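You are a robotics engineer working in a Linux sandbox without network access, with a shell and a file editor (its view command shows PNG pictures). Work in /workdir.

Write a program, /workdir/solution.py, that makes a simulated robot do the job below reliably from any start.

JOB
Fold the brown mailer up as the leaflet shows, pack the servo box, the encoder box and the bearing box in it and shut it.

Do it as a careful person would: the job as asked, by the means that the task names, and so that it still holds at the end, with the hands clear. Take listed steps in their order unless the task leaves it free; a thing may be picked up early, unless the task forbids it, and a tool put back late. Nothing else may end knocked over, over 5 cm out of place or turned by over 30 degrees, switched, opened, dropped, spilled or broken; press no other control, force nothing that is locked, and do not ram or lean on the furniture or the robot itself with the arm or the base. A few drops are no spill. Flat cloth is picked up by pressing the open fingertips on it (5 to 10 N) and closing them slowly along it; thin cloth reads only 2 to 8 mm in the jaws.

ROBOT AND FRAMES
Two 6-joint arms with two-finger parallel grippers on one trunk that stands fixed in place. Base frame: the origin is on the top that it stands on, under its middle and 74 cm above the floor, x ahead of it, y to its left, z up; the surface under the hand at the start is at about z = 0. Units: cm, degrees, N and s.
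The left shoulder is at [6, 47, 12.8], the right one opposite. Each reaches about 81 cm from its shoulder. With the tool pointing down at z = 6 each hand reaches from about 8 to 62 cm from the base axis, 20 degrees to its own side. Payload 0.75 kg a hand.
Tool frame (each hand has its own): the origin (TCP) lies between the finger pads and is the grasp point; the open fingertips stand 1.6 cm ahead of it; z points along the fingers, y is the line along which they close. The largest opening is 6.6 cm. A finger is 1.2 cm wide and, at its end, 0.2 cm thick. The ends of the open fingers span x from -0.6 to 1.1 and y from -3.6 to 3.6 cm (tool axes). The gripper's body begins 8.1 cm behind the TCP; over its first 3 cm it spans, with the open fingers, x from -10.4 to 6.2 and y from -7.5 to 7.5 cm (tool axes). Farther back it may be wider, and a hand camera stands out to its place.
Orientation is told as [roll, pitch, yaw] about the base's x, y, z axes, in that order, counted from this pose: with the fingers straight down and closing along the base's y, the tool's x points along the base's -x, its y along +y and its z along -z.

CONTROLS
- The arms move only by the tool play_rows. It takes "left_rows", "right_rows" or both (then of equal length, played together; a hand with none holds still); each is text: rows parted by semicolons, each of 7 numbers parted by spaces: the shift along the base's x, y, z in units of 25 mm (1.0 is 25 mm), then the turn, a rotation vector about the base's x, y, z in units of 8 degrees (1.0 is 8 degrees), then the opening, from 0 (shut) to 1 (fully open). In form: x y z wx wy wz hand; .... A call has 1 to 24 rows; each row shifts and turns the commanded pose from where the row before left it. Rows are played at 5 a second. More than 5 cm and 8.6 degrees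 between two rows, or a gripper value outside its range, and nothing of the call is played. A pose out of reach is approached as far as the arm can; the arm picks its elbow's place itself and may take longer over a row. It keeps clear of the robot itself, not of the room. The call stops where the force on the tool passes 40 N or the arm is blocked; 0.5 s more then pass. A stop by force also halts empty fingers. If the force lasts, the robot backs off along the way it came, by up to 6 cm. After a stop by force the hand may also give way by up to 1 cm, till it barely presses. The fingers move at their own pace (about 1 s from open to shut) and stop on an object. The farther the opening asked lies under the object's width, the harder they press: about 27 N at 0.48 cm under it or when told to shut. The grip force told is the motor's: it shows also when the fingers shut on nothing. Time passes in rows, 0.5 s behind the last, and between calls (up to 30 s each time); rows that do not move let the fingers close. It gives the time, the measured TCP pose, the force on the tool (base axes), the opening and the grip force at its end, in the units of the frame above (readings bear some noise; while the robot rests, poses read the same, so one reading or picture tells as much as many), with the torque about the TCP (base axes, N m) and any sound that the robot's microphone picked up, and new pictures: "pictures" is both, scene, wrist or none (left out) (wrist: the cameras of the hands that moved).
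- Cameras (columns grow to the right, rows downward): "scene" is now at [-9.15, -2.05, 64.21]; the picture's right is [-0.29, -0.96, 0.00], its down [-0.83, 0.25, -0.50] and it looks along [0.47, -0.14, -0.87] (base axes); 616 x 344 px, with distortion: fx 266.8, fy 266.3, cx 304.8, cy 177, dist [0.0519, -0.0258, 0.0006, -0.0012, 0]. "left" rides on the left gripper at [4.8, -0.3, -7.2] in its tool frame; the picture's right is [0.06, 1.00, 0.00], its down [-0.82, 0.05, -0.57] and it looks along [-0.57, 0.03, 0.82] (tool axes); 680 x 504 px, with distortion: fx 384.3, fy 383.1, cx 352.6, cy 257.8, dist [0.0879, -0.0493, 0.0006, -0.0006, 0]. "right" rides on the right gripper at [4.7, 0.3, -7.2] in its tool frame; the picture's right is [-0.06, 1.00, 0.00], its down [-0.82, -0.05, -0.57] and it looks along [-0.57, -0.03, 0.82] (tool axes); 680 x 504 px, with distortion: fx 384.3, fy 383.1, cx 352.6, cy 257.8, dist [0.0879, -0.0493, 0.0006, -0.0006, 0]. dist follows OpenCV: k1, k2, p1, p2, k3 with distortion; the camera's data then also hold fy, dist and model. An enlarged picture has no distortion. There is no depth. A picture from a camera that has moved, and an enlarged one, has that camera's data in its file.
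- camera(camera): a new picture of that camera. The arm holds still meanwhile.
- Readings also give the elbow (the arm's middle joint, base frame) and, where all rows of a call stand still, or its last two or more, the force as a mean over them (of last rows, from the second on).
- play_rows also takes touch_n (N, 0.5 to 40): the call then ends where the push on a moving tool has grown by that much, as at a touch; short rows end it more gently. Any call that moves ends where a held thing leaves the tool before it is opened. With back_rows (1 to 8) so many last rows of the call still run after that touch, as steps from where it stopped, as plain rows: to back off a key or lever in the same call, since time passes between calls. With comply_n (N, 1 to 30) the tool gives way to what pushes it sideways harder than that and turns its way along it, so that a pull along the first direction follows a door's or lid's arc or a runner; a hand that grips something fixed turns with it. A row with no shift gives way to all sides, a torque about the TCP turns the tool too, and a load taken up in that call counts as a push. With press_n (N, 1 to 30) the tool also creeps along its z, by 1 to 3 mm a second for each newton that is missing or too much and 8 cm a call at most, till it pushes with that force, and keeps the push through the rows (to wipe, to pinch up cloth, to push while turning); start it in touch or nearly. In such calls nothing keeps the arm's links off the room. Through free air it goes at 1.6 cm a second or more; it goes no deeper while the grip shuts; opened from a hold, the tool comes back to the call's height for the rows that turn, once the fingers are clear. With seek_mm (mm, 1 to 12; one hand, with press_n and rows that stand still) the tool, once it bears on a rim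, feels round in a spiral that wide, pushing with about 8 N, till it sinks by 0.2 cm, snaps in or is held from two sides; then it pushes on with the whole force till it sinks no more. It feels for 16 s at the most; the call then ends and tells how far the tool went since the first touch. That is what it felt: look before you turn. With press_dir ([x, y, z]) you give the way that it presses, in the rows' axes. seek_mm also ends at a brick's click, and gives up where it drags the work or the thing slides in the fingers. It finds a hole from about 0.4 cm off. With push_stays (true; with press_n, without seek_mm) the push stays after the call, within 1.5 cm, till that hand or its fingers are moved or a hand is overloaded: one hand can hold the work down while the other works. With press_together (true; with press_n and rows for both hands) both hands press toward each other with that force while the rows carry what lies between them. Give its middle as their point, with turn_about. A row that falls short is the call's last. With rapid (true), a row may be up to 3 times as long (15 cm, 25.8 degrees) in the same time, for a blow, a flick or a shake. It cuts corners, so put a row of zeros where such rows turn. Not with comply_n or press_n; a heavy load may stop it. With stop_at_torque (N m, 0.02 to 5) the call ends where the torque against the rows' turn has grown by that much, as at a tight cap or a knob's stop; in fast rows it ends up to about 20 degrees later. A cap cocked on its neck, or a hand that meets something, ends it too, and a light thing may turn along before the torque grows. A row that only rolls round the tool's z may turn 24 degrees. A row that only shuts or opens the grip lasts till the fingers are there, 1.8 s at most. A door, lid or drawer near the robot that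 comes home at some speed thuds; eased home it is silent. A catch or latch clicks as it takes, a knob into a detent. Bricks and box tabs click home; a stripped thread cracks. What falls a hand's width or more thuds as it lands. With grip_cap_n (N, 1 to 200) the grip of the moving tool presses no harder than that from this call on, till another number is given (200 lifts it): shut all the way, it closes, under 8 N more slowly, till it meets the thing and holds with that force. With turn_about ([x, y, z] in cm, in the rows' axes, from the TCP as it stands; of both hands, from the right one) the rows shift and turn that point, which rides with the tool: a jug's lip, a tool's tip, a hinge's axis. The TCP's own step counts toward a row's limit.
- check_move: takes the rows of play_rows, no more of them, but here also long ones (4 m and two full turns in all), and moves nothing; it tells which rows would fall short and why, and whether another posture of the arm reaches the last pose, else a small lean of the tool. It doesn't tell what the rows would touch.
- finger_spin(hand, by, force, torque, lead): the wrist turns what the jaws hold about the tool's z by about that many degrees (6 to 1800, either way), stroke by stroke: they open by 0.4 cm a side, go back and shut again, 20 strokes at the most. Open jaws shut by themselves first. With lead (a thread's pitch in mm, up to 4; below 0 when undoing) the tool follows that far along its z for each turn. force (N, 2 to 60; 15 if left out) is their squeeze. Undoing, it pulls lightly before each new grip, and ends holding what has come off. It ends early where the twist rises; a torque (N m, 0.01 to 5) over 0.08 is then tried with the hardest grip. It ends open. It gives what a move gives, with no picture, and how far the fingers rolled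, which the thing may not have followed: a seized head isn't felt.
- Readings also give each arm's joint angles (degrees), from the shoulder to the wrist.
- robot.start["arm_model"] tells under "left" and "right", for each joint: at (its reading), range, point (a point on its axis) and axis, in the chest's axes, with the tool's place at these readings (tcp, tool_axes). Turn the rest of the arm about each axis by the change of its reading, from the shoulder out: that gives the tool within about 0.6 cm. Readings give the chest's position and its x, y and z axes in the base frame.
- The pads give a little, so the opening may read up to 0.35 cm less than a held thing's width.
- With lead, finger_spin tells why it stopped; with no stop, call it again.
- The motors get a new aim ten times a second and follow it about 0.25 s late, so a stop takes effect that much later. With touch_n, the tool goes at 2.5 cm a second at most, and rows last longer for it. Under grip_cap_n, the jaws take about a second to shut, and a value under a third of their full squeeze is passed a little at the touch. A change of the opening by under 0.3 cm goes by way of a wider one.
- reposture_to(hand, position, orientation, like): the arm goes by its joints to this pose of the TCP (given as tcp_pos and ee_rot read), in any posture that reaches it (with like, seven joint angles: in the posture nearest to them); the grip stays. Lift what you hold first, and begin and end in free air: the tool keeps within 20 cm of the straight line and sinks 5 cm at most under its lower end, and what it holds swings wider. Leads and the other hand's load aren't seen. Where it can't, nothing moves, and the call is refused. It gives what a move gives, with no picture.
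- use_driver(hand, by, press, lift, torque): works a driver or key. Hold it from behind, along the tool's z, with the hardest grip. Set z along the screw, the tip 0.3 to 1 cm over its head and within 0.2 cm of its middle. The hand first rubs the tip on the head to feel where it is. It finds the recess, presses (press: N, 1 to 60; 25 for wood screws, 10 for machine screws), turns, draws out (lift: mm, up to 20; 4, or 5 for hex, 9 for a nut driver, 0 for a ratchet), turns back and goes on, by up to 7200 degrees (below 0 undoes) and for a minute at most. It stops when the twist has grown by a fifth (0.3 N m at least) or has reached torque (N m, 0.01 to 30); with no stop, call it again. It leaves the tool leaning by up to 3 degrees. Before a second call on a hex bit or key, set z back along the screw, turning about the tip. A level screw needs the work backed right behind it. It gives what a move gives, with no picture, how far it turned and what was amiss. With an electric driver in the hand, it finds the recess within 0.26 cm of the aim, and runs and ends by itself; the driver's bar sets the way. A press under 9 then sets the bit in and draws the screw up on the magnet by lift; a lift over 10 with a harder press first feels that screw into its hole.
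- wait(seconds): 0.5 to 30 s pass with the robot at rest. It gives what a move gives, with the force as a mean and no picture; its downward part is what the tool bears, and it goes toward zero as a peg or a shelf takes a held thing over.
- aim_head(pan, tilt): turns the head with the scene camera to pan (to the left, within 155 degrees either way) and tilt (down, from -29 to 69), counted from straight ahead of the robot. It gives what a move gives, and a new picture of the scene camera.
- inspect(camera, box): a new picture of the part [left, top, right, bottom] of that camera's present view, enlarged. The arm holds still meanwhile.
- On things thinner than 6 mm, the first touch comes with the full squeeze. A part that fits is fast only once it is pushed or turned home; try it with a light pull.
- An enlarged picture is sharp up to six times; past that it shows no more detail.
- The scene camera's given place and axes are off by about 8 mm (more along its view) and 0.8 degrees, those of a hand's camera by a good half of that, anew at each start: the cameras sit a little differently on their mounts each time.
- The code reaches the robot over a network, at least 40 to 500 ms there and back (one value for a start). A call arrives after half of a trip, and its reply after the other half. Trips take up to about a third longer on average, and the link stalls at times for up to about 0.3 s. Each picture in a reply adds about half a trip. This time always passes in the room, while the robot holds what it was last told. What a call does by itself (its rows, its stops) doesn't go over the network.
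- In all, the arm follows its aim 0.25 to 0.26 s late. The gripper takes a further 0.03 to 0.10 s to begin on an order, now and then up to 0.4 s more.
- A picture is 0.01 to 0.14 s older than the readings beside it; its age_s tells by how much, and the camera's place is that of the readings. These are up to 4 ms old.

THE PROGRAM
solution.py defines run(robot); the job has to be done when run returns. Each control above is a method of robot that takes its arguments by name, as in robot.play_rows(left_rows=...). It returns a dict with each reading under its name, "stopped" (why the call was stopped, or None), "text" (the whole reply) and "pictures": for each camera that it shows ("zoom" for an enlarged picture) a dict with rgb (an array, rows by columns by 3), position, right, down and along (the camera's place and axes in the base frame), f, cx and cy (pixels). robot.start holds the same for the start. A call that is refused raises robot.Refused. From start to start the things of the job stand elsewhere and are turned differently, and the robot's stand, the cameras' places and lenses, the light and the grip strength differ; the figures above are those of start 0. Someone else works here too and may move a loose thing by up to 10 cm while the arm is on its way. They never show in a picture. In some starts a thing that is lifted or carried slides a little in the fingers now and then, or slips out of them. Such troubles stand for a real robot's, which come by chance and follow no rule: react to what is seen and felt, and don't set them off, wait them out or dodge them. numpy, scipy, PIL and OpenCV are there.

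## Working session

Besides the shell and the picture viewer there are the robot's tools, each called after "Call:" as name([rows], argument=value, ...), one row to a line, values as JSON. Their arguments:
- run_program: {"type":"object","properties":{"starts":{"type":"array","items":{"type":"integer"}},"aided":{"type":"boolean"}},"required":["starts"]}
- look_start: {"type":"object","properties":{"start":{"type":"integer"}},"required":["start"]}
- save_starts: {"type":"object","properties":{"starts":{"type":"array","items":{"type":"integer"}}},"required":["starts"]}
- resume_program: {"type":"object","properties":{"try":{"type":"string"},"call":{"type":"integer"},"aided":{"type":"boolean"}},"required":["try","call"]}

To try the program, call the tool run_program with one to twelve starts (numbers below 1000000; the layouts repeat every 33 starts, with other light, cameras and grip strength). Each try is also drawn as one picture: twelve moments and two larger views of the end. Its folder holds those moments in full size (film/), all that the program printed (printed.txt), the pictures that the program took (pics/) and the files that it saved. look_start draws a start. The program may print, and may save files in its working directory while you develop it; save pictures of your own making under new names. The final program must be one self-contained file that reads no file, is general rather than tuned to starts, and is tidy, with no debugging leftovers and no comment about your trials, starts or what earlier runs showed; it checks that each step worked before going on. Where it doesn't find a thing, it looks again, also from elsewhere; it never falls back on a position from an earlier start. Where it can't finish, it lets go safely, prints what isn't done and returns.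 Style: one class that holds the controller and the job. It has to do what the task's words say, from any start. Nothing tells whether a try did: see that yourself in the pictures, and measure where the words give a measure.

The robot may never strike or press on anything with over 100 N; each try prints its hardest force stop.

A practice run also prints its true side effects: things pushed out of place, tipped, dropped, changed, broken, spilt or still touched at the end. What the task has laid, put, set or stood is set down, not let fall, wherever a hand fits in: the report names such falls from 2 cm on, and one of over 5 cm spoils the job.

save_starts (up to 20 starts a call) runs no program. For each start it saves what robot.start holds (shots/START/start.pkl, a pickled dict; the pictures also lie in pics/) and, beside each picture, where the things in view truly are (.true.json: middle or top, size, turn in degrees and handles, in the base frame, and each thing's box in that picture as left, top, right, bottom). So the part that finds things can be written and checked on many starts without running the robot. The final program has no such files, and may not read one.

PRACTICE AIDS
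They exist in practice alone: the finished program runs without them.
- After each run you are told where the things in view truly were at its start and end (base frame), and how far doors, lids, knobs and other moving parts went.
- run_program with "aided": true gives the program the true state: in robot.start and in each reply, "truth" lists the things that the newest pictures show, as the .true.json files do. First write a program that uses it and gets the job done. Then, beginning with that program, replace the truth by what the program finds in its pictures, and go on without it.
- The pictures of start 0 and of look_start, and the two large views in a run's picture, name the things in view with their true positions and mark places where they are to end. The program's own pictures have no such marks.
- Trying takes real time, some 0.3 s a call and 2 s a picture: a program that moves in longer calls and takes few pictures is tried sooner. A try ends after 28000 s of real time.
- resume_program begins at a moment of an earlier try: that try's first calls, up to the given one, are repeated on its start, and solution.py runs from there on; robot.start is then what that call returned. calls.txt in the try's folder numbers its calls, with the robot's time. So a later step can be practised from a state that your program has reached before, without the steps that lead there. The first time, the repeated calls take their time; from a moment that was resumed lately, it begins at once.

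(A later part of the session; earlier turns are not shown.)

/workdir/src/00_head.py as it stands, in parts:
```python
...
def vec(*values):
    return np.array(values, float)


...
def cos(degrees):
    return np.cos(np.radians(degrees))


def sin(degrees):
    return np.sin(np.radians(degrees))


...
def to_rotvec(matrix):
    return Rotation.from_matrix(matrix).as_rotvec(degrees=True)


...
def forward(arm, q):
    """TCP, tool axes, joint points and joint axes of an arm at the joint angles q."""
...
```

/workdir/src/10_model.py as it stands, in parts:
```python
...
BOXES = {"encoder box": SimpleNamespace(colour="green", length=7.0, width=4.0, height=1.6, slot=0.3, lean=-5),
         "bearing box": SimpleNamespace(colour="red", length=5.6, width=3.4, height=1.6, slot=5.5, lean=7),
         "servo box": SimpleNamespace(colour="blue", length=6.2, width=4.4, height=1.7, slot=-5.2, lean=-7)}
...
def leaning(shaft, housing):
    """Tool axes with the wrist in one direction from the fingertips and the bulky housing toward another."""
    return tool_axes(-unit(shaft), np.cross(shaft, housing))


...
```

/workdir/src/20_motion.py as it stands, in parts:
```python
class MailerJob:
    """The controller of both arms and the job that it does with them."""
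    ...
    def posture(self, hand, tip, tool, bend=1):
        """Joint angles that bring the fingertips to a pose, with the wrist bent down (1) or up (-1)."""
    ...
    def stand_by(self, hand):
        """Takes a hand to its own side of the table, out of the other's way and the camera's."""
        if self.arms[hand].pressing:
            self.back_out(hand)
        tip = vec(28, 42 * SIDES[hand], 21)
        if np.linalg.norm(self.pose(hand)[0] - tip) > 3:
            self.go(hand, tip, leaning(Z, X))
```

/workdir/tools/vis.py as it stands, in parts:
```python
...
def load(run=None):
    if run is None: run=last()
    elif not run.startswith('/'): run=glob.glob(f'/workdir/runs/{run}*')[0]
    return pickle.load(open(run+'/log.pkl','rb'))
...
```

```bash
cd /workdir && cat src/50_boxes.py src/90_run.py dev/logged.py tools/build.py
```

```text
    # ---------------------------------------------------------------- the small boxes

    def spot_boxes(self, names):
        """The places of small boxes on the table. One that the scene camera misses is sought by the hands."""
        view, found = self.look("scene"), {}
        middle, half = ((self.edge - 12) / 2, 0), ((self.edge + 12) / 2, 60)
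        for name in names:
            found[name] = self.spot_box(view, name, middle, half)
            for hand, x, y in [] if found[name] else [(hand, x, y) for y in (24, 44) for x in (28, 10) for hand in HANDS]:
                if (x, y) != (10, 44):
                    ways = [vec(0.3, 0, 1), vec(0, 0.3, 1), vec(0, -0.3, 1), vec(0.5, -0.3 * SIDES[hand], 1)]
                    found[name] = self.spot_box(self.peer(hand, vec(x, y * SIDES[hand], 0), ways, 34), name, middle, half)
                    self.stand_by(hand)
                if found[name]:
                    break
            if not found[name]:
                raise RuntimeError(f"the {name} is not found")
        return found

    def grasp_pose(self, hand, box, leans):
        """The easiest pose for taking a box by its long sides, with the hand leaning along it."""
        tip = box.place + 0.55 * Z
        tools = [(lean, leaning(cos(lean) * Z + sin(lean) * heading + sway * np.cross(Z, heading), heading), sway)
                 for heading in (turn(Z, box.yaw + half_turn) @ X for half_turn in (0, 180))
                 for lean in leans for sway in (0, -0.14, 0.14)]
        _, tool, _ = max(tools, key=lambda t: min(self.ease(hand, tip + 2 * Z, t[1], FULL_OPENING), 3)
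                         - abs(t[0]) / 60 - 4 * abs(t[2]) - np.linalg.norm(to_rotvec(t[1] @ leaning(Z, X).T)) / 400)
        return tip, tool

    def pick(self, hand, name, box, leans):
        """Picks a box up, looking again on the way down in case it has been moved."""
        tip, tool = self.grasp_pose(hand, box, leans)
        self.go(hand, tip + 11 * Z, tool, FULL_OPENING)
        for height in (11, 3.5):
            for _ in range(3):
                self.move(hand, (tip + height * Z, tool), free=True)
                seen = self.spot_box(self.look(hand), name, box.place, (12, 12))
                if seen is None:
                    raise RuntimeError(f"the {name} is no longer where it was")
                moved, twist = np.linalg.norm(seen.place - box.place), (seen.yaw - box.yaw + 90) % 180 - 90
                box, tip, tool = seen, seen.place + 0.55 * Z, turn(Z, twist) @ tool
                if moved < 1.5 and abs(twist) < 10:
                    break
                tip, tool = self.grasp_pose(hand, box, leans)
                self.go(hand, tip + 7 * Z, tool)
        self.move(hand, (tip + 2.5 * Z, tool), free=True)
        self.move(hand, (tip,), step=0.7)
        self.move(hand, (tip, tool, 0))
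        if abs(self.arms[hand].opening - BOXES[name].width) > 0.7:
            self.move(hand, (tip, tool, FULL_OPENING))
            raise RuntimeError(f"the {name} is not between the fingers")
        self.arms[hand].loaded = True
        self.move(hand, (tip + 4.5 * Z,), step=1.5, free=True)
        return tool

    def set_down(self, hand, tip, spare):
        """Lowers the box in a hand to a place and opens the fingers by some way."""
        arm = self.arms[hand]
        if arm.opening < 2:
            arm.loaded = False
            raise RuntimeError("the box has slipped from the fingers")
        self.move(hand, (tip + 1.2 * Z,), step=1.2)
        self.move(hand, (tip,), step=0.4)
        arm.loaded = False
        self.move(hand, (None, None, min(arm.opening + spare, FULL_OPENING)))

    def set_down_anywhere(self, hand):
        """Puts a carried box down below the hand, or beside the mailer if that is in the way."""
        arm = self.arms[hand]
        tip, tool = self.pose(hand)
        if arm.opening < 2:
            arm.loaded = False
            return
        if tip[2] > 3 and (tip[0] > self.edge - 4 or cdist([tip[:2]], self.rim()[:, :2]).min() < 7):
            tip = vec(24, 32 * SIDES[hand], 6)
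            self.go(hand, tip, tool)
        self.set_down(hand, vec(*tip[:2], 0.6 if tip[2] > 3 else tip[2]), 2)

    def clear_table(self):
        """Moves the boxes that lie where the blank will be worked on to the table's front corners."""
        def is_aside(box):
            return box.place[0] > 17 and (box.place[1] > 38 or box.place[1] < -49)

        def move_one():
            name = max((name for name in boxes if not is_aside(boxes[name])), key=lambda name: boxes[name].place[0])
            hand = "left" if boxes[name].place[1] > 0 else "right"
            taken = [box.place for other, box in boxes.items() if other != name] + list(self.rim())
            places = [vec(x, y, 0) for x, y in PARKING_PLACES if y * SIDES[hand] > 0]
            place = max(places, key=lambda place: min(cdist([place], taken).min(), 8.5))
            tool = self.pick(hand, name, boxes[name], (0, 15, -15, 30, -30))
            heading = np.degrees(np.arctan2(tool[0, 1], -tool[1, 1]))
            turns = [turn(Z, yaw - heading) @ tool for yaw in range(0, 360, 180)]
            tool = max(turns, key=lambda axes: self.ease(hand, place + 2.5 * Z, axes, FULL_OPENING))
            self.go(hand, place + 5 * Z, tool)
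            self.set_down(hand, place + 0.55 * Z, 1.5)
            self.back_out(hand, 6)
            self.stand_by(hand)

        def measure():
            boxes.update(self.spot_boxes(BOXES))
            self.locate()

        boxes = self.spot_boxes(BOXES)
        self.ensure("clear the boxes away", lambda: all(map(is_aside, boxes.values())), move_one, measure, tries=7)

    def stow(self, name):
        """Picks a box up and lays it in its place on the mailer's floor, coming in under the tuck flap."""
        box, slot = self.spot_boxes([name])[name], BOXES[name]
        hand = "left" if box.place[1] > self.state["y"] else "right"
        self.stand_by(OTHER[hand])
        self.pick(hand, name, box, (16,))
        tool = leaning(self.way(sin(16), -sin(slot.lean), cos(16)), self.way(1, 0, 0))
        tip = self.at(0.5, slot.slot, 0.85 + 0.02 * abs(slot.lean))
        way_in = [self.at(5.5, 18 * SIDES[hand], 11), self.at(5.5, 6 * SIDES[hand], 10), tip + self.way(1.5, 0, 9), tip + 7 * Z]
        self.go(hand, way_in[0], tool)
        self.move(hand, *zip(way_in[1:]), free=True)
        self.set_down(hand, tip, 0.8)
        self.move(hand, *zip(way_in[:1:-1]), step=1.5)
        self.note_packed(self.look(hand))
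        self.move(hand, *zip(way_in[1::-1]), free=True)
        self.stand_by(hand)

    def note_packed(self, view):
        """Notes the boxes that a view shows on the mailer's floor."""
        for name in BOXES:
            box = self.spot_box(view, name, self.at(0, 0, 0), (7, 11), CARD)
            if box and np.all(np.abs((box.place - self.at(0, 0, 0)) @ turn(Z, self.state["yaw"])) < (5, 8.5, 1)):
                self.packed.add(name)

    def pack(self):
        """Lays the three boxes side by side in the mailer."""
        def measure(name):
            self.locate()
            if name not in self.packed:
                self.note_packed(self.peer("left", self.at(0, 0, 0), [self.way(0.45, 0.3, 1), self.way(0.4, 0.5, 1)], 24))
                self.stand_by("left")

        self.carry(*PACKING_PLACE, within=1.5)
        self.stand_by("right")
        for name in BOXES:
            self.ensure(f"pack the {name}", lambda: name in self.packed, lambda: self.stow(name), lambda: measure(name), tries=4)

    # ---------------------------------------------------------------- the job

    def prepare(self):
        for _ in range(3):
            self.find_blank()
            if self.calibrate():
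                return
        raise RuntimeError("the cameras do not agree on where the blank lies")

    def run(self):
        stages = [("finding the mailer", self.prepare), ("making room on the table", self.clear_table),
                  ("raising the front and back wall", self.raise_walls), ("folding the ears", self.fold_ears),
                  ("locking the side walls", self.raise_sides), ("folding the lid's flaps", self.fold_lid_flaps),
                  ("packing the boxes", self.pack), ("shutting the lid", self.shut)]
        try:
            while stages:
                stages[0][1]()
                stages.pop(0)
            print("The mailer is folded, packed and shut.")
        except RuntimeError as trouble:
            print(f"Stopped, {trouble}. Not done: {', '.join(name for name, _ in stages)}.")
            self.let_go()
        for hand in HANDS:
            try:
                self.stand_by(hand)
            except RuntimeError as trouble:
                print(f"The {hand} hand stays where it is: {trouble}.")


def run(robot):
    MailerJob(robot).run()
import pickle, copy, glob, time, traceback, inspect as _ins
np.set_printoptions(precision=1, suppress=True, linewidth=200)
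def true_state(truth, state):
    state = dict(state)
    for t in truth:
        if t['name'] == 'brown mailer': state.update(x=t['centre'][0], y=t['centre'][1], yaw=(t['yaw'] + 90) % 360 - 180, tilt=t['tilt'])
        elif 'now' in t:
            n = t['name'][13:].replace('lid wing', 'wing').replace('wall top', 'top').replace(' wall', '').replace('tuck flap', 'tuck')
            state[n.replace('left', 'R').replace('right', 'left').replace('R', 'right')] = t['now']
    return state
def short(n): return n.replace('left ', 'L').replace('right ', 'R').replace(' ear', 'E')
class Logged(MailerJob):
    def __init__(self, robot):
        self.log, self.n, self.true, self.t0, self.stage, self.snaps, self.things = [], 0, {}, time.time(), 0, {}, {}
        self.out = open('trace.txt', 'w', buffering=1)
        if 'resume' in OPT:
            run, call = OPT['resume'].split(':')
            self.__dict__.update(pickle.load(open(glob.glob(f'/workdir/runs/{run}*')[0] + '/snaps.pkl', 'rb'))[int(call)]); self.robot = robot; self.reply = robot.start
        else: super().__init__(robot)
        self.start = {k: v for k, v in robot.start.items() if k != 'pictures'}
    def say(self, *a): print('#%d' % self.n, *a, file=self.out)
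    def snap(self):
        keep = {k: v for k, v in self.__dict__.items() if k not in ('robot', 'log', 'out', 'snaps', 't0', 'reply', 'cameras', 'overview', 'start')}
        lite = lambda v: SimpleNamespace(**{k: x for k, x in vars(v).items() if k != 'maps'})
        self.snaps[self.n] = dict(copy.deepcopy(keep), cameras={h: lite(v) for h, v in self.cameras.items()}, overview=self.overview and lite(self.overview))
    def call(self, name, **args):
        who = [f.function for f in _ins.stack(0)[1:9] if f.function not in ('call', 'play', 'move', '<lambda>', 'act', 'ensure', 'wrapped')][:2]
        try: r = super().call(name, **args)
        except RuntimeError as e: self.say('REFUSED', who, e); raise
        self.n += 1; self.true = true_state(r.get('truth', []), self.true)
        for t in r.get('truth', []):
            if t['name'].endswith('box'): self.things[t['name']] = t
        pics = {k: dict(p, rgb=cv2.imencode('.jpg', p['rgb'][..., ::-1], [cv2.IMWRITE_JPEG_QUALITY, 97, cv2.IMWRITE_JPEG_SAMPLING_FACTOR, cv2.IMWRITE_JPEG_SAMPLING_FACTOR_444])[1]) for k, p in (r.get('pictures') or {}).items()}
        self.log.append(dict(r, n=self.n, call=name, args=args, who=who, pictures=pics, state=dict(self.state), true=dict(self.true), arms={h: (a.q, a.goal, a.opening, a.offsets.copy()) for h, a in self.arms.items()}))
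        if r.get('stopped'): self.say('STOP', who, r['stopped'][8:85])
        if r.get('heard'): self.say('HEARD', r['heard'])
        for k in r:
            if 'reach' in k or 'short' in k: self.say('SHORT', who, k, str(r[k])[:90])
        return r
    def best_state(self, *a):
        r = super().best_state(*a); self.sup = r[1]; return r
    def locate(self, angles=None, *a, **k):
        try: super().locate(angles, *a, **k)
        finally:
            T = self.true; f = lambda n, p=0: '%s=%.*f' % (short(n), p, self.state[n]) + ('(%+.*f)' % (p, self.state[n] - T[n]) if n in T and abs(self.state[n] - T[n]) > (.25 if p else 1.5) else '')
            off = [f'{short(n)}!{T[n]:.0f}' for n in PANELS if n in T and n not in (angles or {}) and abs(T[n] - self.state[n]) > 9]
            self.say('  ', _ins.stack(0)[1].function[:9], f('x', 1), f('y', 1), f('yaw'), *[f(n) for n in angles or {}], *off, 'sup %.2f' % self.sup if self.sup < .85 else '', 'TILT %s' % T['tilt'] if T.get('tilt') else '')
            self.snap()
    def ensure(self, what, done, act, measure, **k):
        if 'tries' in OPT and k.get('tries', 3) < 7: k['tries'] = int(OPT['tries'])
        def wrapped():
            self.snap(); self.say(what, 't=%d real=%d' % (self.reply.get('time_s', 0), time.time() - self.t0))
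            try: act()
            except RuntimeError as e: self.say('TROUBLE', str(e)[:100], [f.name for f in traceback.extract_tb(e.__traceback__)][1:6]); raise
        super().ensure(what, done, wrapped, measure, **k)
    def calibrate(self):
        ok = super().calibrate(); T = self.true
        self.say('calibrated', ok, 'edge %.1f' % self.edge, vec(*(self.state[k] - T.get(k, 0) for k in ('x', 'y', 'yaw'))), *[a.offsets for a in self.arms.values()], 'real=%d' % (time.time() - self.t0)); return ok
    def spot_box(self, view, name, *a):
        b = super().spot_box(view, name, *a); t = self.things.get(name)
        if b and t and (np.linalg.norm(b.place[:2] - t['centre'][:2]) > .45 or abs((b.yaw - t['yaw'] + 180) % 360 - 180) > 3 or b.likeness < .65): self.say('  ', name, view.camera, 'err', b.place[:2] - t['centre'][:2], (b.yaw - t['yaw'] + 180) % 360 - 180, 'like %.2f' % b.likeness)
        return b
for k, name in enumerate(('prepare', 'clear_table', 'raise_walls', 'fold_ears', 'raise_sides', 'fold_lid_flaps', 'pack', 'shut')):
    def stage(self, k=k, name=name):
        if k < self.stage or k > int(OPT.get('stop', 99)): return
        self.stage = k; self.snap(); self.say('==', k, name); getattr(MailerJob, name)(self)
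    setattr(Logged, name, stage)
def run(robot):
    d = Logged(robot)
    try:
        if 'do' in OPT: exec(open(OPT['do']).read(), dict(globals(), d=d))
        else: d.run()
    except BaseException: d.say('CRASH', traceback.format_exc()[-900:]); raise
    finally:
        d.say('END', ' '.join('%s=%.0f' % (short(n), v) for n, v in d.true.items()), 'real=%d' % (time.time() - d.t0))
        pickle.dump(d.snaps, open('snaps.pkl', 'wb')); pickle.dump(d.log, open('log.pkl', 'wb'))
"""build.py            -> final solution.py
   build.py dev [k=v]  -> with logging (resume=run:call, stop=stage number, do=python code)"""
import sys,glob
files=sorted(glob.glob('/workdir/src/*.py')); s=''.join(open(f).read() for f in files)
if len(sys.argv)>1: s+='\nOPT=%r\n'%dict(a.split('=',1) for a in sys.argv[2:])+open('/workdir/dev/logged.py').read()
compile(s,'solution.py','exec')
open('/workdir/solution.py','w').write(s)
```

```bash
cd /workdir; cat tools/lib.py tools/cl.py tools/show.py tools/dry.py; nproc; free -g; ls runs | tail -8
```

```text
import sys,glob,pickle,json,time,numpy as np,cv2
sys.path.insert(0,'/workdir/tools')
from vis import grid,load
exec(''.join(open(f).read() for f in sorted(glob.glob('/workdir/src/*.py'))))
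np.set_printoptions(precision=2,suppress=True,linewidth=200)
def true_state(truth,state):
    state=dict(state)
    for t in truth:
        if t['name']=='brown mailer': state.update(x=t['centre'][0],y=t['centre'][1],yaw=t['yaw']-90)
        elif 'now' in t:
            n=t['name'][13:].replace('lid wing','wing').replace('wall top','top').replace(' wall','').replace('tuck flap','tuck')
            state[n.replace('left','R').replace('right','left').replace('R','right')]=t['now']
    return state
def draw(J,view,rgb,state,reach=4):
    m=J.match(view,state,reach); im=np.ascontiguousarray(rgb.copy()); rots,shifts=stacked_poses(state)
    P=turned(rots[RIM_PANEL],RIM_PLACE)+shifts[RIM_PANEL]
    for u in J.project(view,P)[::2]:
        if abs(u).max()<3000: cv2.circle(im,(int(u[0]+.5),int(u[1]+.5)),0,(90,90,255),-1)
    if m:
        for u,w in zip(m.pixels,m.weight): cv2.circle(im,(int(u[0]+.5),int(u[1]+.5)),1,(0,255,0) if w>.6 else (255,255,0),-1)
    return im
def job(n=1,edge=39.1,**state):
    d=pickle.load(open(f'/workdir/shots/{n}/start.pkl','rb')); J=MailerJob(SimpleNamespace(start=d)); J.edge=edge; J.state.update(state)
    for h in HANDS: a=J.arms[h]; a.q=a.goal=J.posture(h,vec(28,42*SIDES[h],21),leaning(Z,X))
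    return J
def judge(J,hand,poses,bend=1,skip=3.5,states=None):
    """worst: limit margin, |q4|, reach, fold, card clearance (beyond skip from the tip), table, mast, other hand, biggest joint step per cm"""
    arm,other=J.arms[hand],J.arms[OTHER[hand]]; C,R=arm_spheres(other,other.q,other.opening); out=[]; q=None
    lows,highs=(np.array([np.r_[pick(p.outline,axis=0),0] for p in PANELS.values()])[:,None] for pick in (np.min,np.max))
    for i,(tip,tool,op) in enumerate(poses):
        if q is None:
            try: q=J.posture(hand,tip,tool,bend)
            except RuntimeError: return None
        q0=q; q,e=inverse(arm,tip-TIP*tool[:,2],tool,q)
        if e>.3: return None
        rots,shifts=stacked_poses({**J.state,**(states[i] if states else {})}); c,r=arm_spheres(arm,q,op); far=((c-tip)@tool[:,2]<-skip)|(np.linalg.norm(c-tip,axis=1)>12)
        loc=(c-shifts[:,None])@rots; card=np.linalg.norm(loc-np.clip(loc,lows,highs),axis=2).min(0)-.15-r
        tab=np.hypot(np.maximum(c[:,0]-J.edge,0),np.maximum(c[:,2],0))-r
        out.append((np.minimum(q-arm.limits[:,0],arm.limits[:,1]-q).min(),abs(q[4]),-np.linalg.norm(forward(arm,q)[2][4]-arm.points[1]),-q[2],card[far].min(),tab[far].min(),(np.hypot(c[:,0],c[:,1])-r).min(),(cdist(c,C)-R-r[:,None]).min(),-np.abs(q-q0).max()))
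    o=np.array(out).min(0); return dict(zip('lim q4 reach fold card table mast hand step'.split(),np.round(o*[1,1,-1,-1,1,1,1,1,-1],1)))
def merit(j): return -99 if j is None else min(j['lim']/8,(j['q4']-12)/5,(57-j['reach'])/2,(166-j['fold'])/4,j['card']*1.5,j['table']*1.5,(j['mast']-3)/1.5,j['hand']/1.5)
def fmt(j): return 'None' if j is None else ' '.join('%s=%g'%kv for kv in j.items())
class Run:
    def __init__(s,run):
        s.dir=glob.glob(f'/workdir/runs/{run}*')[0]; s.log=pickle.load(open(s.dir+'/log.pkl','rb')); s.snaps=pickle.load(open(s.dir+'/snaps.pkl','rb'))
    def at(s,n): return next(e for e in s.log if e['n']==n)
    def next_state(s,n): return next((e for e in s.log if e['n']>n and not e['pictures']),s.log[-1])['state']
    def job(s,n):
        J=MailerJob.__new__(MailerJob); k=min([k for k in s.snaps if k>=n] or [max(s.snaps)]); import copy; J.__dict__.update(copy.deepcopy(s.snaps[k])); e=s.at(n); J.state=dict(e['state'])
        for h,(q,g,op,off) in e['arms'].items(): a=J.arms[h]; a.q,a.goal,a.opening=q,g,op
        return J
    def view(s,J,e):
        (k,p),=e['pictures'].items(); p=dict(p,rgb=cv2.imdecode(p['rgb'],1)[...,::-1].copy()); v=J.view(e['args'].get('camera','scene'),p)
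        return v,(p['rgb'] if p.get('dist') is None else cv2.undistort(p['rgb'],v.lens,vec(*p['dist'])))
"""cl.py RUN a b : logged calls with tips in the (true) mailer frame, miss from goal, force"""
exec(open('/workdir/tools/lib.py').read())
np.set_printoptions(precision=1,floatmode='fixed')
R=Run(sys.argv[1]); J=R.job(int(sys.argv[2])); last={}
f=lambda v,p=1:' '.join('%.*f'%(p,x) for x in v)
for e in R.log:
    if int(sys.argv[2])<=e['n']<=int(sys.argv[3]):
        T={**e['state'],**e['true']}; out=[]
        for h,(q,g,op,off) in e['arms'].items():
            if h+'_rows' in e['args'] or e['call']=='wait' and h+'_force' in e:
                a=J.arms[h]; a.q,a.goal=q,g; tip=J.pose(h)[0]; Rm=turn(Z,T['yaw'])
                out.append('%s[%s] miss[%s] F[%s] op%.1f'%(h[0],f((tip-vec(T['x'],T['y'],0))@Rm),f((tip-J.goal(h)[0])@Rm),f(np.array(e[h+'_force'])@Rm,0),op))
        ch=['%s=%.*f'%(k.replace('left ','L').replace('right ','R').replace(' ear','E'),k in'xy',v) for k,v in e['true'].items() if last and abs(v-last.get(k,v))>(.25 if k in 'xy' else 1.5)]
        for k,v in e['true'].items():
            if k not in last or abs(v-last[k])>(.25 if k in 'xy' else 1.5): last[k]=v
        print(e['n'],'/'.join(w[:9] for w in e['who']),e['call'] if e['call']!='play_rows' else e['args'].get('press_n',''),*out,*ch,'STOP' if e.get('stopped') else '',e.get('heard') or '')
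"""show.py RUN call [call...] [w=600] : pictures of logged calls, side by side, with the estimated (blue) model -> view/s.png"""
exec(open('/workdir/tools/lib.py').read())
args=[a for a in sys.argv[1:] if '=' not in a]; opt=dict(a.split('=') for a in sys.argv[1:] if '=' in a)
R=Run(args[0]); ims=[]
for n in map(int,args[1:]):
    e=R.at(n)
    if not e['pictures']: e=next(x for x in R.log if x['n']>=n and x['pictures'])
    J=R.job(e['n']); view,rgb=R.view(J,e)
    st=R.next_state(e['n']) if opt.get('m','est')=='est' else {**e['state'],**e['true']}
    im=rgb if opt.get('m')=='0' else draw(J,view,rgb,st); w=int(opt.get('w',600)); im=cv2.resize(im,(w,int(w*im.shape[0]/im.shape[1])),interpolation=cv2.INTER_AREA)
    cv2.putText(im,str(e['n']),(4,16),0,.55,(255,255,0),2); ims.append(im)
c=int(opt.get('c',2)); h=max(i.shape[0] for i in ims); ims=[np.pad(i,((0,h-i.shape[0]),(0,0),(0,0))) for i in ims]; ims+=[0*ims[0]]*(-len(ims)%min(c,len(ims)))
cv2.imwrite('/workdir/view/s.png',np.vstack([np.hstack(ims[i:i+c]) for i in range(0,len(ims),c)])[...,::-1])
"""dry.py starts... : the whole job against a perfect robot and perfect outcomes (reach, planner, clearance)"""
exec(open('/workdir/tools/lib.py').read())
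import os,inspect,traceback
EDGES=dict(enumerate((39.9,39.1,39.3,39.5,34.4,39.1,38.3,34.3,39.2,38.7,34,33.8,39.1,38.9,38.7,39.3,39.5,38.9,33.6,38.8)))
SAID=set()
class Dry(MailerJob):
    def __init__(s,n):
        d=pickle.load(open(f'/workdir/shots/{n}/start.pkl','rb')); super().__init__(SimpleNamespace(start=d)); s.n=n; s.calls=s.pics=0; s.said=set()
        T=json.load(open(glob.glob(f'/workdir/shots/{n}/pics/*scene.true.json')[0])); s.T=T if isinstance(T,list) else T.get('things',T)
        s.boxes={t['name']:SimpleNamespace(place=vec(*t['centre'][:2],0),yaw=t['yaw']) for t in s.T if t['name'] in BOXES}
    def who(s): return [f.function for f in inspect.stack(0)[2:9] if f.function not in('call','play','move','<lambda>','act','ensure')][:2]
    def call(s,name,**a):
        s.calls+=1
        if name=='reposture_to': s.arms[a['hand']].q=np.array(a['like'])[JOINTS]
        if name=='aim_head': return s.robot.start
    def look(s,c,box=None): s.pics+=1
    def look_at(s,p): s.pics+=1
    def play(s,paths,free=False,**o):
        for h,p in paths.items():
            a=s.arms[h]; qs=np.array([q for q,_ in p]); reach=max(np.linalg.norm(forward(a,q)[2][4]-a.points[1]) for q in qs); w=[]
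            if reach>56.5 and 'stand_by' not in s.who(): w+=['reach %.0f'%reach]
            if np.abs(qs[:,4]).min()<11.5: w+=['q4 %.0f'%np.abs(qs[:,4]).min()]
            if qs[:,2].max()>162: w+=['folded %.0f'%qs[:,2].max()]
            if np.abs(np.diff(np.vstack([a.q,qs]),axis=0)).max()>17: w+=['jump']
            b=s.arms[OTHER[h]]; C,R=arm_spheres(b,b.q,b.opening); g=m=99
            for q,op in p[::2]+p[-1:]:
                c,r=arm_spheres(a,q,op); g=min(g,(cdist(c,C)-R-r[:,None]).min()); m=min(m,(np.hypot(c[:,0],c[:,1])-r).min())
            if g<.5 and len(paths)==1: w+=['hands %.1f'%g]
            if m<4.5: w+=['mast %.1f'%m]
            if w and (h,*s.who(),w[0][:4]) not in SAID: SAID.add((h,*s.who(),w[0][:4])); print('  ',s.n,h,s.who(),*w,qs[-1].round())
            if os.environ.get('V'): print('     ',h,s.who(),len(p),qs[-1].round())
            a.q=a.goal=p[-1][0]; a.asked=a.opening=p[-1][1]
            if a.asked==0: a.opening=BOXES[s.held].width if a.loaded or 'pick' in s.who() else .3 if 'carry' in [f.function for f in inspect.stack(0)[:10]] else 0
        s.calls+=(len(p)+23)//24
    def prepare(s):
        s.cameras={h:s.view(h,s.robot.start['pictures'][h]) for h in HANDS}; s.state=true_state(s.T,s.state)
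        for h in HANDS: s.stand_by(h)
        if os.environ.get('CAL'):
            for h in HANDS:
                for p in s.calibration_poses(h,9): s.go(h,*p,6.6)
                s.stand_by(h)
        s.edge=EDGES[s.n]
    def locate(s,angles=None,others=(),hand=None,target=None):
        s.best_state=lambda v,g,sp:(s.state,1); super().locate(angles,others,hand,target)
    def spot_boxes(s,names): s.pics+=1; return {n:s.boxes[n] for n in names}
    def spot_box(s,v,name,*a): return s.boxes[name]
    def pick(s,hand,name,*a): s.held=name; return super().pick(hand,name,*a)
    def set_down(s,hand,tip,*a):
        super().set_down(hand,tip,*a); y=s.pose(hand)[1][:,1]; s.boxes[s.held]=SimpleNamespace(place=tip*vec(1,1,0),yaw=np.degrees(np.arctan2(y[1],y[0]))+90)
    def lock_side(s,h): super().lock_side(h); s.clicks+=2
    def ensure(s,what,done,act,measure,**k):
        def w():
            try: act()
            except RuntimeError as e: print('  ',s.n,'TROUBLE',what,e,[f.name for f in traceback.extract_tb(e.__traceback__)][1:6]); raise
        super().ensure(what,done,w,measure,**k)
for n in map(int,sys.argv[1:]):
    t=time.time(); J=Dry(n); J.run(); print(n,'calls',J.calls,'pics',J.pics,'%.0fs'%(time.time()-t),flush=True)
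2
               total        used        free      shared  buff/cache   available
Mem:               3           0           3           0           0           3
Swap:              0           0           0
052_start1
053_start1
054_start1
055_start1
056_start1
057_start11
057_start15
057_start18
```

```bash
cd /workdir && cat > /tmp/b.py <<'E'
exec(open('/workdir/tools/lib.py').read())
for n in range(20):
    T=json.load(open(glob.glob(f'/workdir/shots/{n}/pics/*scene.true.json')[0])); T=T if isinstance(T,list) else T.get('things',T)
    d=pickle.load(open(f'/workdir/shots/{n}/start.pkl','rb')); J=MailerJob(SimpleNamespace(start=d))
    o=[]
    for t in T:
        if t['name'] in BOXES:
            c=np.array(t['centre'][:2]); s=J.arms['left' if c[1]>0 else 'right'].points[1][:2]; r=c-s
            rel=(t['yaw']-np.degrees(np.arctan2(r[1],r[0]))+90)%180-90
            o.append('%s(%.0f,%.0f) r%.0f rel%.0f'%(t['name'][0],*c,np.linalg.norm(r),rel))
        elif t['name']=='brown mailer': o.insert(0,'M(%.0f,%.0f,%.0f)'%(*t['centre'][:2],t['yaw']-90))
    print(n,J.arms['left'].points[1].round(0),*o)
E
python3 /tmp/b.py; grep -h -i "check_move" -r runs/*/printed.txt | head -3; grep -n "check_move" dev/*.py | head -3
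```

```text
0 [ 6. 47. 13.] M(16,-6,-25) s(24,-42) r19 rel6 e(29,24) r33 rel68 b(13,21) r27 rel-11
1 [ 6. 47. 13.] M(20,-4,0) s(28,-51) r22 rel59 e(32,18) r39 rel-20 b(2,20) r27 rel-42
2 [ 6. 47. 13.] M(22,-10,0) s(25,-49) r19 rel84 e(10,16) r31 rel86 b(31,26) r33 rel41
3 [ 6. 47. 13.] M(27,-11,22) s(20,-45) r14 rel39 e(23,25) r28 rel-77 b(10,32) r15 rel-53
4 [ 6. 47. 13.] M(22,-3,-5) s(20,-36) r18 rel-85 e(19,28) r23 rel-64 b(27,29) r27 rel-28
5 [ 6. 47. 13.] M(28,-7,13) s(21,-43) r16 rel-1 e(33,24) r35 rel-72 b(18,31) r20 rel47
6 [ 6. 47. 13.] M(21,-10,8) s(28,-53) r22 rel43 e(6,30) r17 rel42 b(28,29) r29 rel58
7 [ 6. 47. 13.] M(15,15,17) s(24,-35) r22 rel-11 e(27,41) r22 rel30 b(31,26) r33 rel-50
8 [ 6. 47. 13.] M(18,-6,33) s(30,-43) r25 rel70 e(32,28) r32 rel31 b(14,22) r26 rel-15
9 [ 6. 47. 13.] M(20,-6,-12) s(23,-52) r18 rel-50 e(9,21) r26 rel22 b(21,29) r23 rel1
10 [ 6. 47. 13.] M(17,-13,-15) s(21,-48) r15 rel-52 e(25,36) r22 rel59 b(17,22) r28 rel-5
11 [ 6. 47. 13.] M(17,0,-31) s(21,-36) r19 rel57 e(20,28) r24 rel-33 b(11,34) r14 rel-80
12 [ 6. 47. 13.] M(20,-1,18) s(33,-42) r28 rel69 e(16,34) r16 rel49 b(27,26) r30 rel68
13 [ 6. 47. 13.] M(16,-9,4) s(22,-51) r16 rel63 e(24,34) r22 rel-60 b(17,25) r24 rel-10
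14 [ 6. 47. 13.] M(19,-6,-7) s(25,-44) r19 rel78 e(24,34) r22 rel26 b(35,19) r40 rel20
15 [ 6. 47. 13.] M(22,-2,33) s(6,-31) r16 rel51 e(24,26) r27 rel-62 b(2,24) r23 rel23
16 [ 6. 47. 13.] M(21,-14,15) s(23,-51) r17 rel-57 e(33,32) r31 rel26 b(9,31) r16 rel-18
17 [ 6. 47. 13.] M(24,-3,1) s(28,-39) r23 rel-19 e(19,30) r21 rel-73 b(6,19) r28 rel-34
18 [ 6. 47. 13.] M(21,-6,18) s(21,-46) r15 rel-16 e(22,30) r24 rel17 b(4,23) r24 rel14
19 [ 6. 47. 13.] M(28,-13,-8) s(21,-46) r15 rel53 e(32,26) r33 rel-75 b(10,20) r27 rel18
```

```bash
cd /workdir && cat > /tmp/cm.py <<'E'
import pickle
d.stand_by('left'); d.stand_by('right')
rng=np.random.default_rng(0); out=[]; arm=d.arms['left']
t0=time.time()
while len(out)<900 and time.time()-t0<400:
    r,b=rng.uniform(11,21),rng.uniform(-130,30); tip=arm.points[1]*vec(1,1,0)+vec(r*cos(b),r*sin(b),rng.choice([.55,.55,3,6,10]))
    lb,ll=rng.uniform(0,360),rng.uniform(0,35); hb=rng.uniform(0,360)
    tool=leaning(vec(sin(ll)*cos(lb),sin(ll)*sin(lb),cos(ll)),vec(cos(hb),sin(hb),0))
    try: q=d.posture('left',tip,tool)
    except RuntimeError: continue
    rows=[]; tcp,ax=forward(arm,arm.q)[:2]
    for s in np.linspace(0,1,7)[1:]:
        t2,a2=forward(arm,arm.q+(q-arm.q)*s)[:2]; rows.append(' '.join('%.4f'%v for v in (*(t2-tcp)/2.5,*to_rotvec(a2@ax.T)/8,1))); tcp,ax=t2,a2
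    try: rep=d.robot.check_move(left_rows=';'.join(rows))
    except d.robot.Refused as e: rep={'text':'REF '+str(e)}
    out.append((tip,tool,q,arm.q.copy(),rep['text']))
pickle.dump(out,open('cm.pkl','wb'))
E
python3 tools/build.py dev do=/tmp/cm.py
```

```text
(no output)
```

Call:
run_program(starts=[11], aided=true)

```text
start 11: the program ran to its end; ended at 229 s after 888 calls; force stops 0; side effects: none; picture: runs/058_start11/film.png
truly, at the start (base frame, cm): brown mailer middle [17.3, 0.4, 0.2], turned 59.0 degrees; servo box middle [21.1, -35.5, 0.9], turned 94.0 degrees; brown mailer inside top [17.0, 0.6, 0.3], turned 59.0 degrees; encoder box middle [19.8, 27.8, 0.8], turned -87.0 degrees; bearing box middle [11.0, 34.3, 0.8], turned -148.0 degrees; brown mailer front wall middle [26.1, -4.9, 0.2], turned to 0.0 degrees (shut 90.0, open 0.0); brown mailer right front ear middle [33.0, 6.8, 0.2], turned to -0.0 degrees (shut 90.0, open 0.0); brown mailer left front ear middle [19.1, -16.4, 0.2], turned to -0.0 degrees (shut 90.0, open 0.0); brown mailer right inner wall middle [28.8, 19.7, 0.2], turned to 0.0 degrees (shut 90.0, open 0.0); brown mailer right outer wall middle [24.7, 12.9, 0.2], turned to -0.0 degrees (shut 90.0, open 0.0); brown mailer right wall top middle [26.8, 16.3, 0.2], turned to 0.0 degrees (shut 90.0, open 0.0); brown mailer left outer wall middle [9.9, -12.0, 0.2], turned to 0.0 degrees (shut 90.0, open 0.0); brown mailer back wall middle [8.4, 5.7, 0.2], turned to -0.0 degrees (shut 90.0, open 0.0); brown mailer left wall top middle [7.8, -15.5, 0.2], turned to 0.0 degrees (shut 90.0, open 0.0); brown mailer right back ear middle [15.5, 17.2, 0.2], turned to 0.0 degrees (shut 90.0, open 0.0);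 brown mailer left inner wall middle [5.8, -18.8, 0.2], turned to 0.0 degrees (shut 90.0, open 0.0)
truly, at the end (base frame, cm): brown mailer middle [17.3, 0.4, 0.2], turned 59.0 degrees; servo box middle [21.1, -35.5, 0.9], turned 94.0 degrees; brown mailer inside top [17.0, 0.6, 0.3], turned 59.0 degrees; encoder box middle [19.8, 27.8, 0.8], turned -87.0 degrees; bearing box middle [11.0, 34.3, 0.8], turned -148.0 degrees; brown mailer right inner wall middle [28.8, 19.7, 0.2], turned to 0.0 degrees (shut 90.0, open 0.0); brown mailer right wall top middle [26.8, 16.3, 0.2], turned to 0.0 degrees (shut 90.0, open 0.0); brown mailer left front ear middle [19.1, -16.4, 0.2], turned to -0.0 degrees (shut 90.0, open 0.0); brown mailer right back ear middle [15.5, 17.2, 0.2], turned to 0.0 degrees (shut 90.0, open 0.0); brown mailer right outer wall middle [24.7, 12.9, 0.2], turned to -0.0 degrees (shut 90.0, open 0.0); brown mailer right lid wing middle [6.1, 21.6, 0.2], turned to 0.0 degrees (shut 90.0, open 0.0); brown mailer left inner wall middle [5.8, -18.8, 0.2], turned to 0.0 degrees (shut 90.0, open 0.0); brown mailer left wall top middle [7.8, -15.5, 0.2], turned to 0.0 degrees (shut 90.0, open 0.0); brown mailer left outer wall middle [9.9, -12.0, 0.2], turned to 0.0 degrees (shut 90.0, open 0.0); brown mailer right front ear middle [33.0, 6.8, 0.2], turned to -0.0 degrees (shut 90.0, open 0.0); brown mailer front wall middle [26.1, -4.9, 0.2], turned to 0.0 degrees (shut 90.0, open 0.0)
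truly, parts that move: brown mailer front wall turns from 90 (shut) to 0 (open) degrees: 0 at the start, 0 to 0 on the way, 0 at the end; brown mailer right front ear turns from 90 (shut) to 0 (open) degrees: -0 at the start, -0 to -0 on the way, -0 at the end; brown mailer left front ear turns from 90 (shut) to 0 (open) degrees: -0 at the start, -0 to -0 on the way, -0 at the end; brown mailer right inner wall turns from 90 (shut) to 0 (open) degrees: 0 at the start, 0 to 0 on the way, 0 at the end; brown mailer right outer wall turns from 90 (shut) to 0 (open) degrees: -0 at the start, -0 to -0 on the way, -0 at the end; brown mailer right wall top turns from 90 (shut) to 0 (open) degrees: 0 at the start, 0 to 0 on the way, 0 at the end; brown mailer left outer wall turns from 90 (shut) to 0 (open) degrees: 0 at the start, 0 to 0 on the way, 0 at the end; brown mailer back wall turns from 90 (shut) to 0 (open) degrees: -0 at the start, -0 to -0 on the way, -0 at the end
```

```bash
cd /workdir && cat > /tmp/b.py <<'E'
exec(open('/workdir/tools/lib.py').read())
import collections
D=pickle.load(open('runs/058_start11/cm.pkl','rb')); print(len(D))
c=collections.Counter(re.sub(r'-?[\d.]+','N',d[4])[:260] for d in D)
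for k,v in c.most_common(6): print(v,k)
print(next(d[4] for d in D if 'body' in d[4]))
E
python3 /tmp/b.py
```

```text
886
524 every row is in reach
123 left hand would fall short: row N (row N: the arm would meet the robot's body; short by N cm and N degrees; no clear posture reaches the last pose from here; it does with the tool turned by [N, N, N] degrees about the base axes)
119 left hand would fall short: row N (row N: the arm would meet the robot's body; short by N cm and N degrees; no clear posture reaches the last pose from here)
109 left hand would fall short: row N, N (row N: the arm would meet the robot's body; short by N cm and N degrees; no clear posture reaches the last pose from here)
8 left hand would fall short: row N, N (row N: the arm would meet the robot's body; short by N cm and N degrees; no clear posture reaches the last pose from here; it does with the tool turned by [N, N, N] degrees about the base axes)
3 left hand would fall short: row N, N, N (row N: the arm would meet the robot's body; short by N cm and N degrees; no clear posture reaches the last pose from here)
left hand would fall short: row 5, 6 (row 5: the arm would meet the robot's body; short by 0.3 cm and 1.0 degrees; no clear posture reaches the last pose from here)
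```

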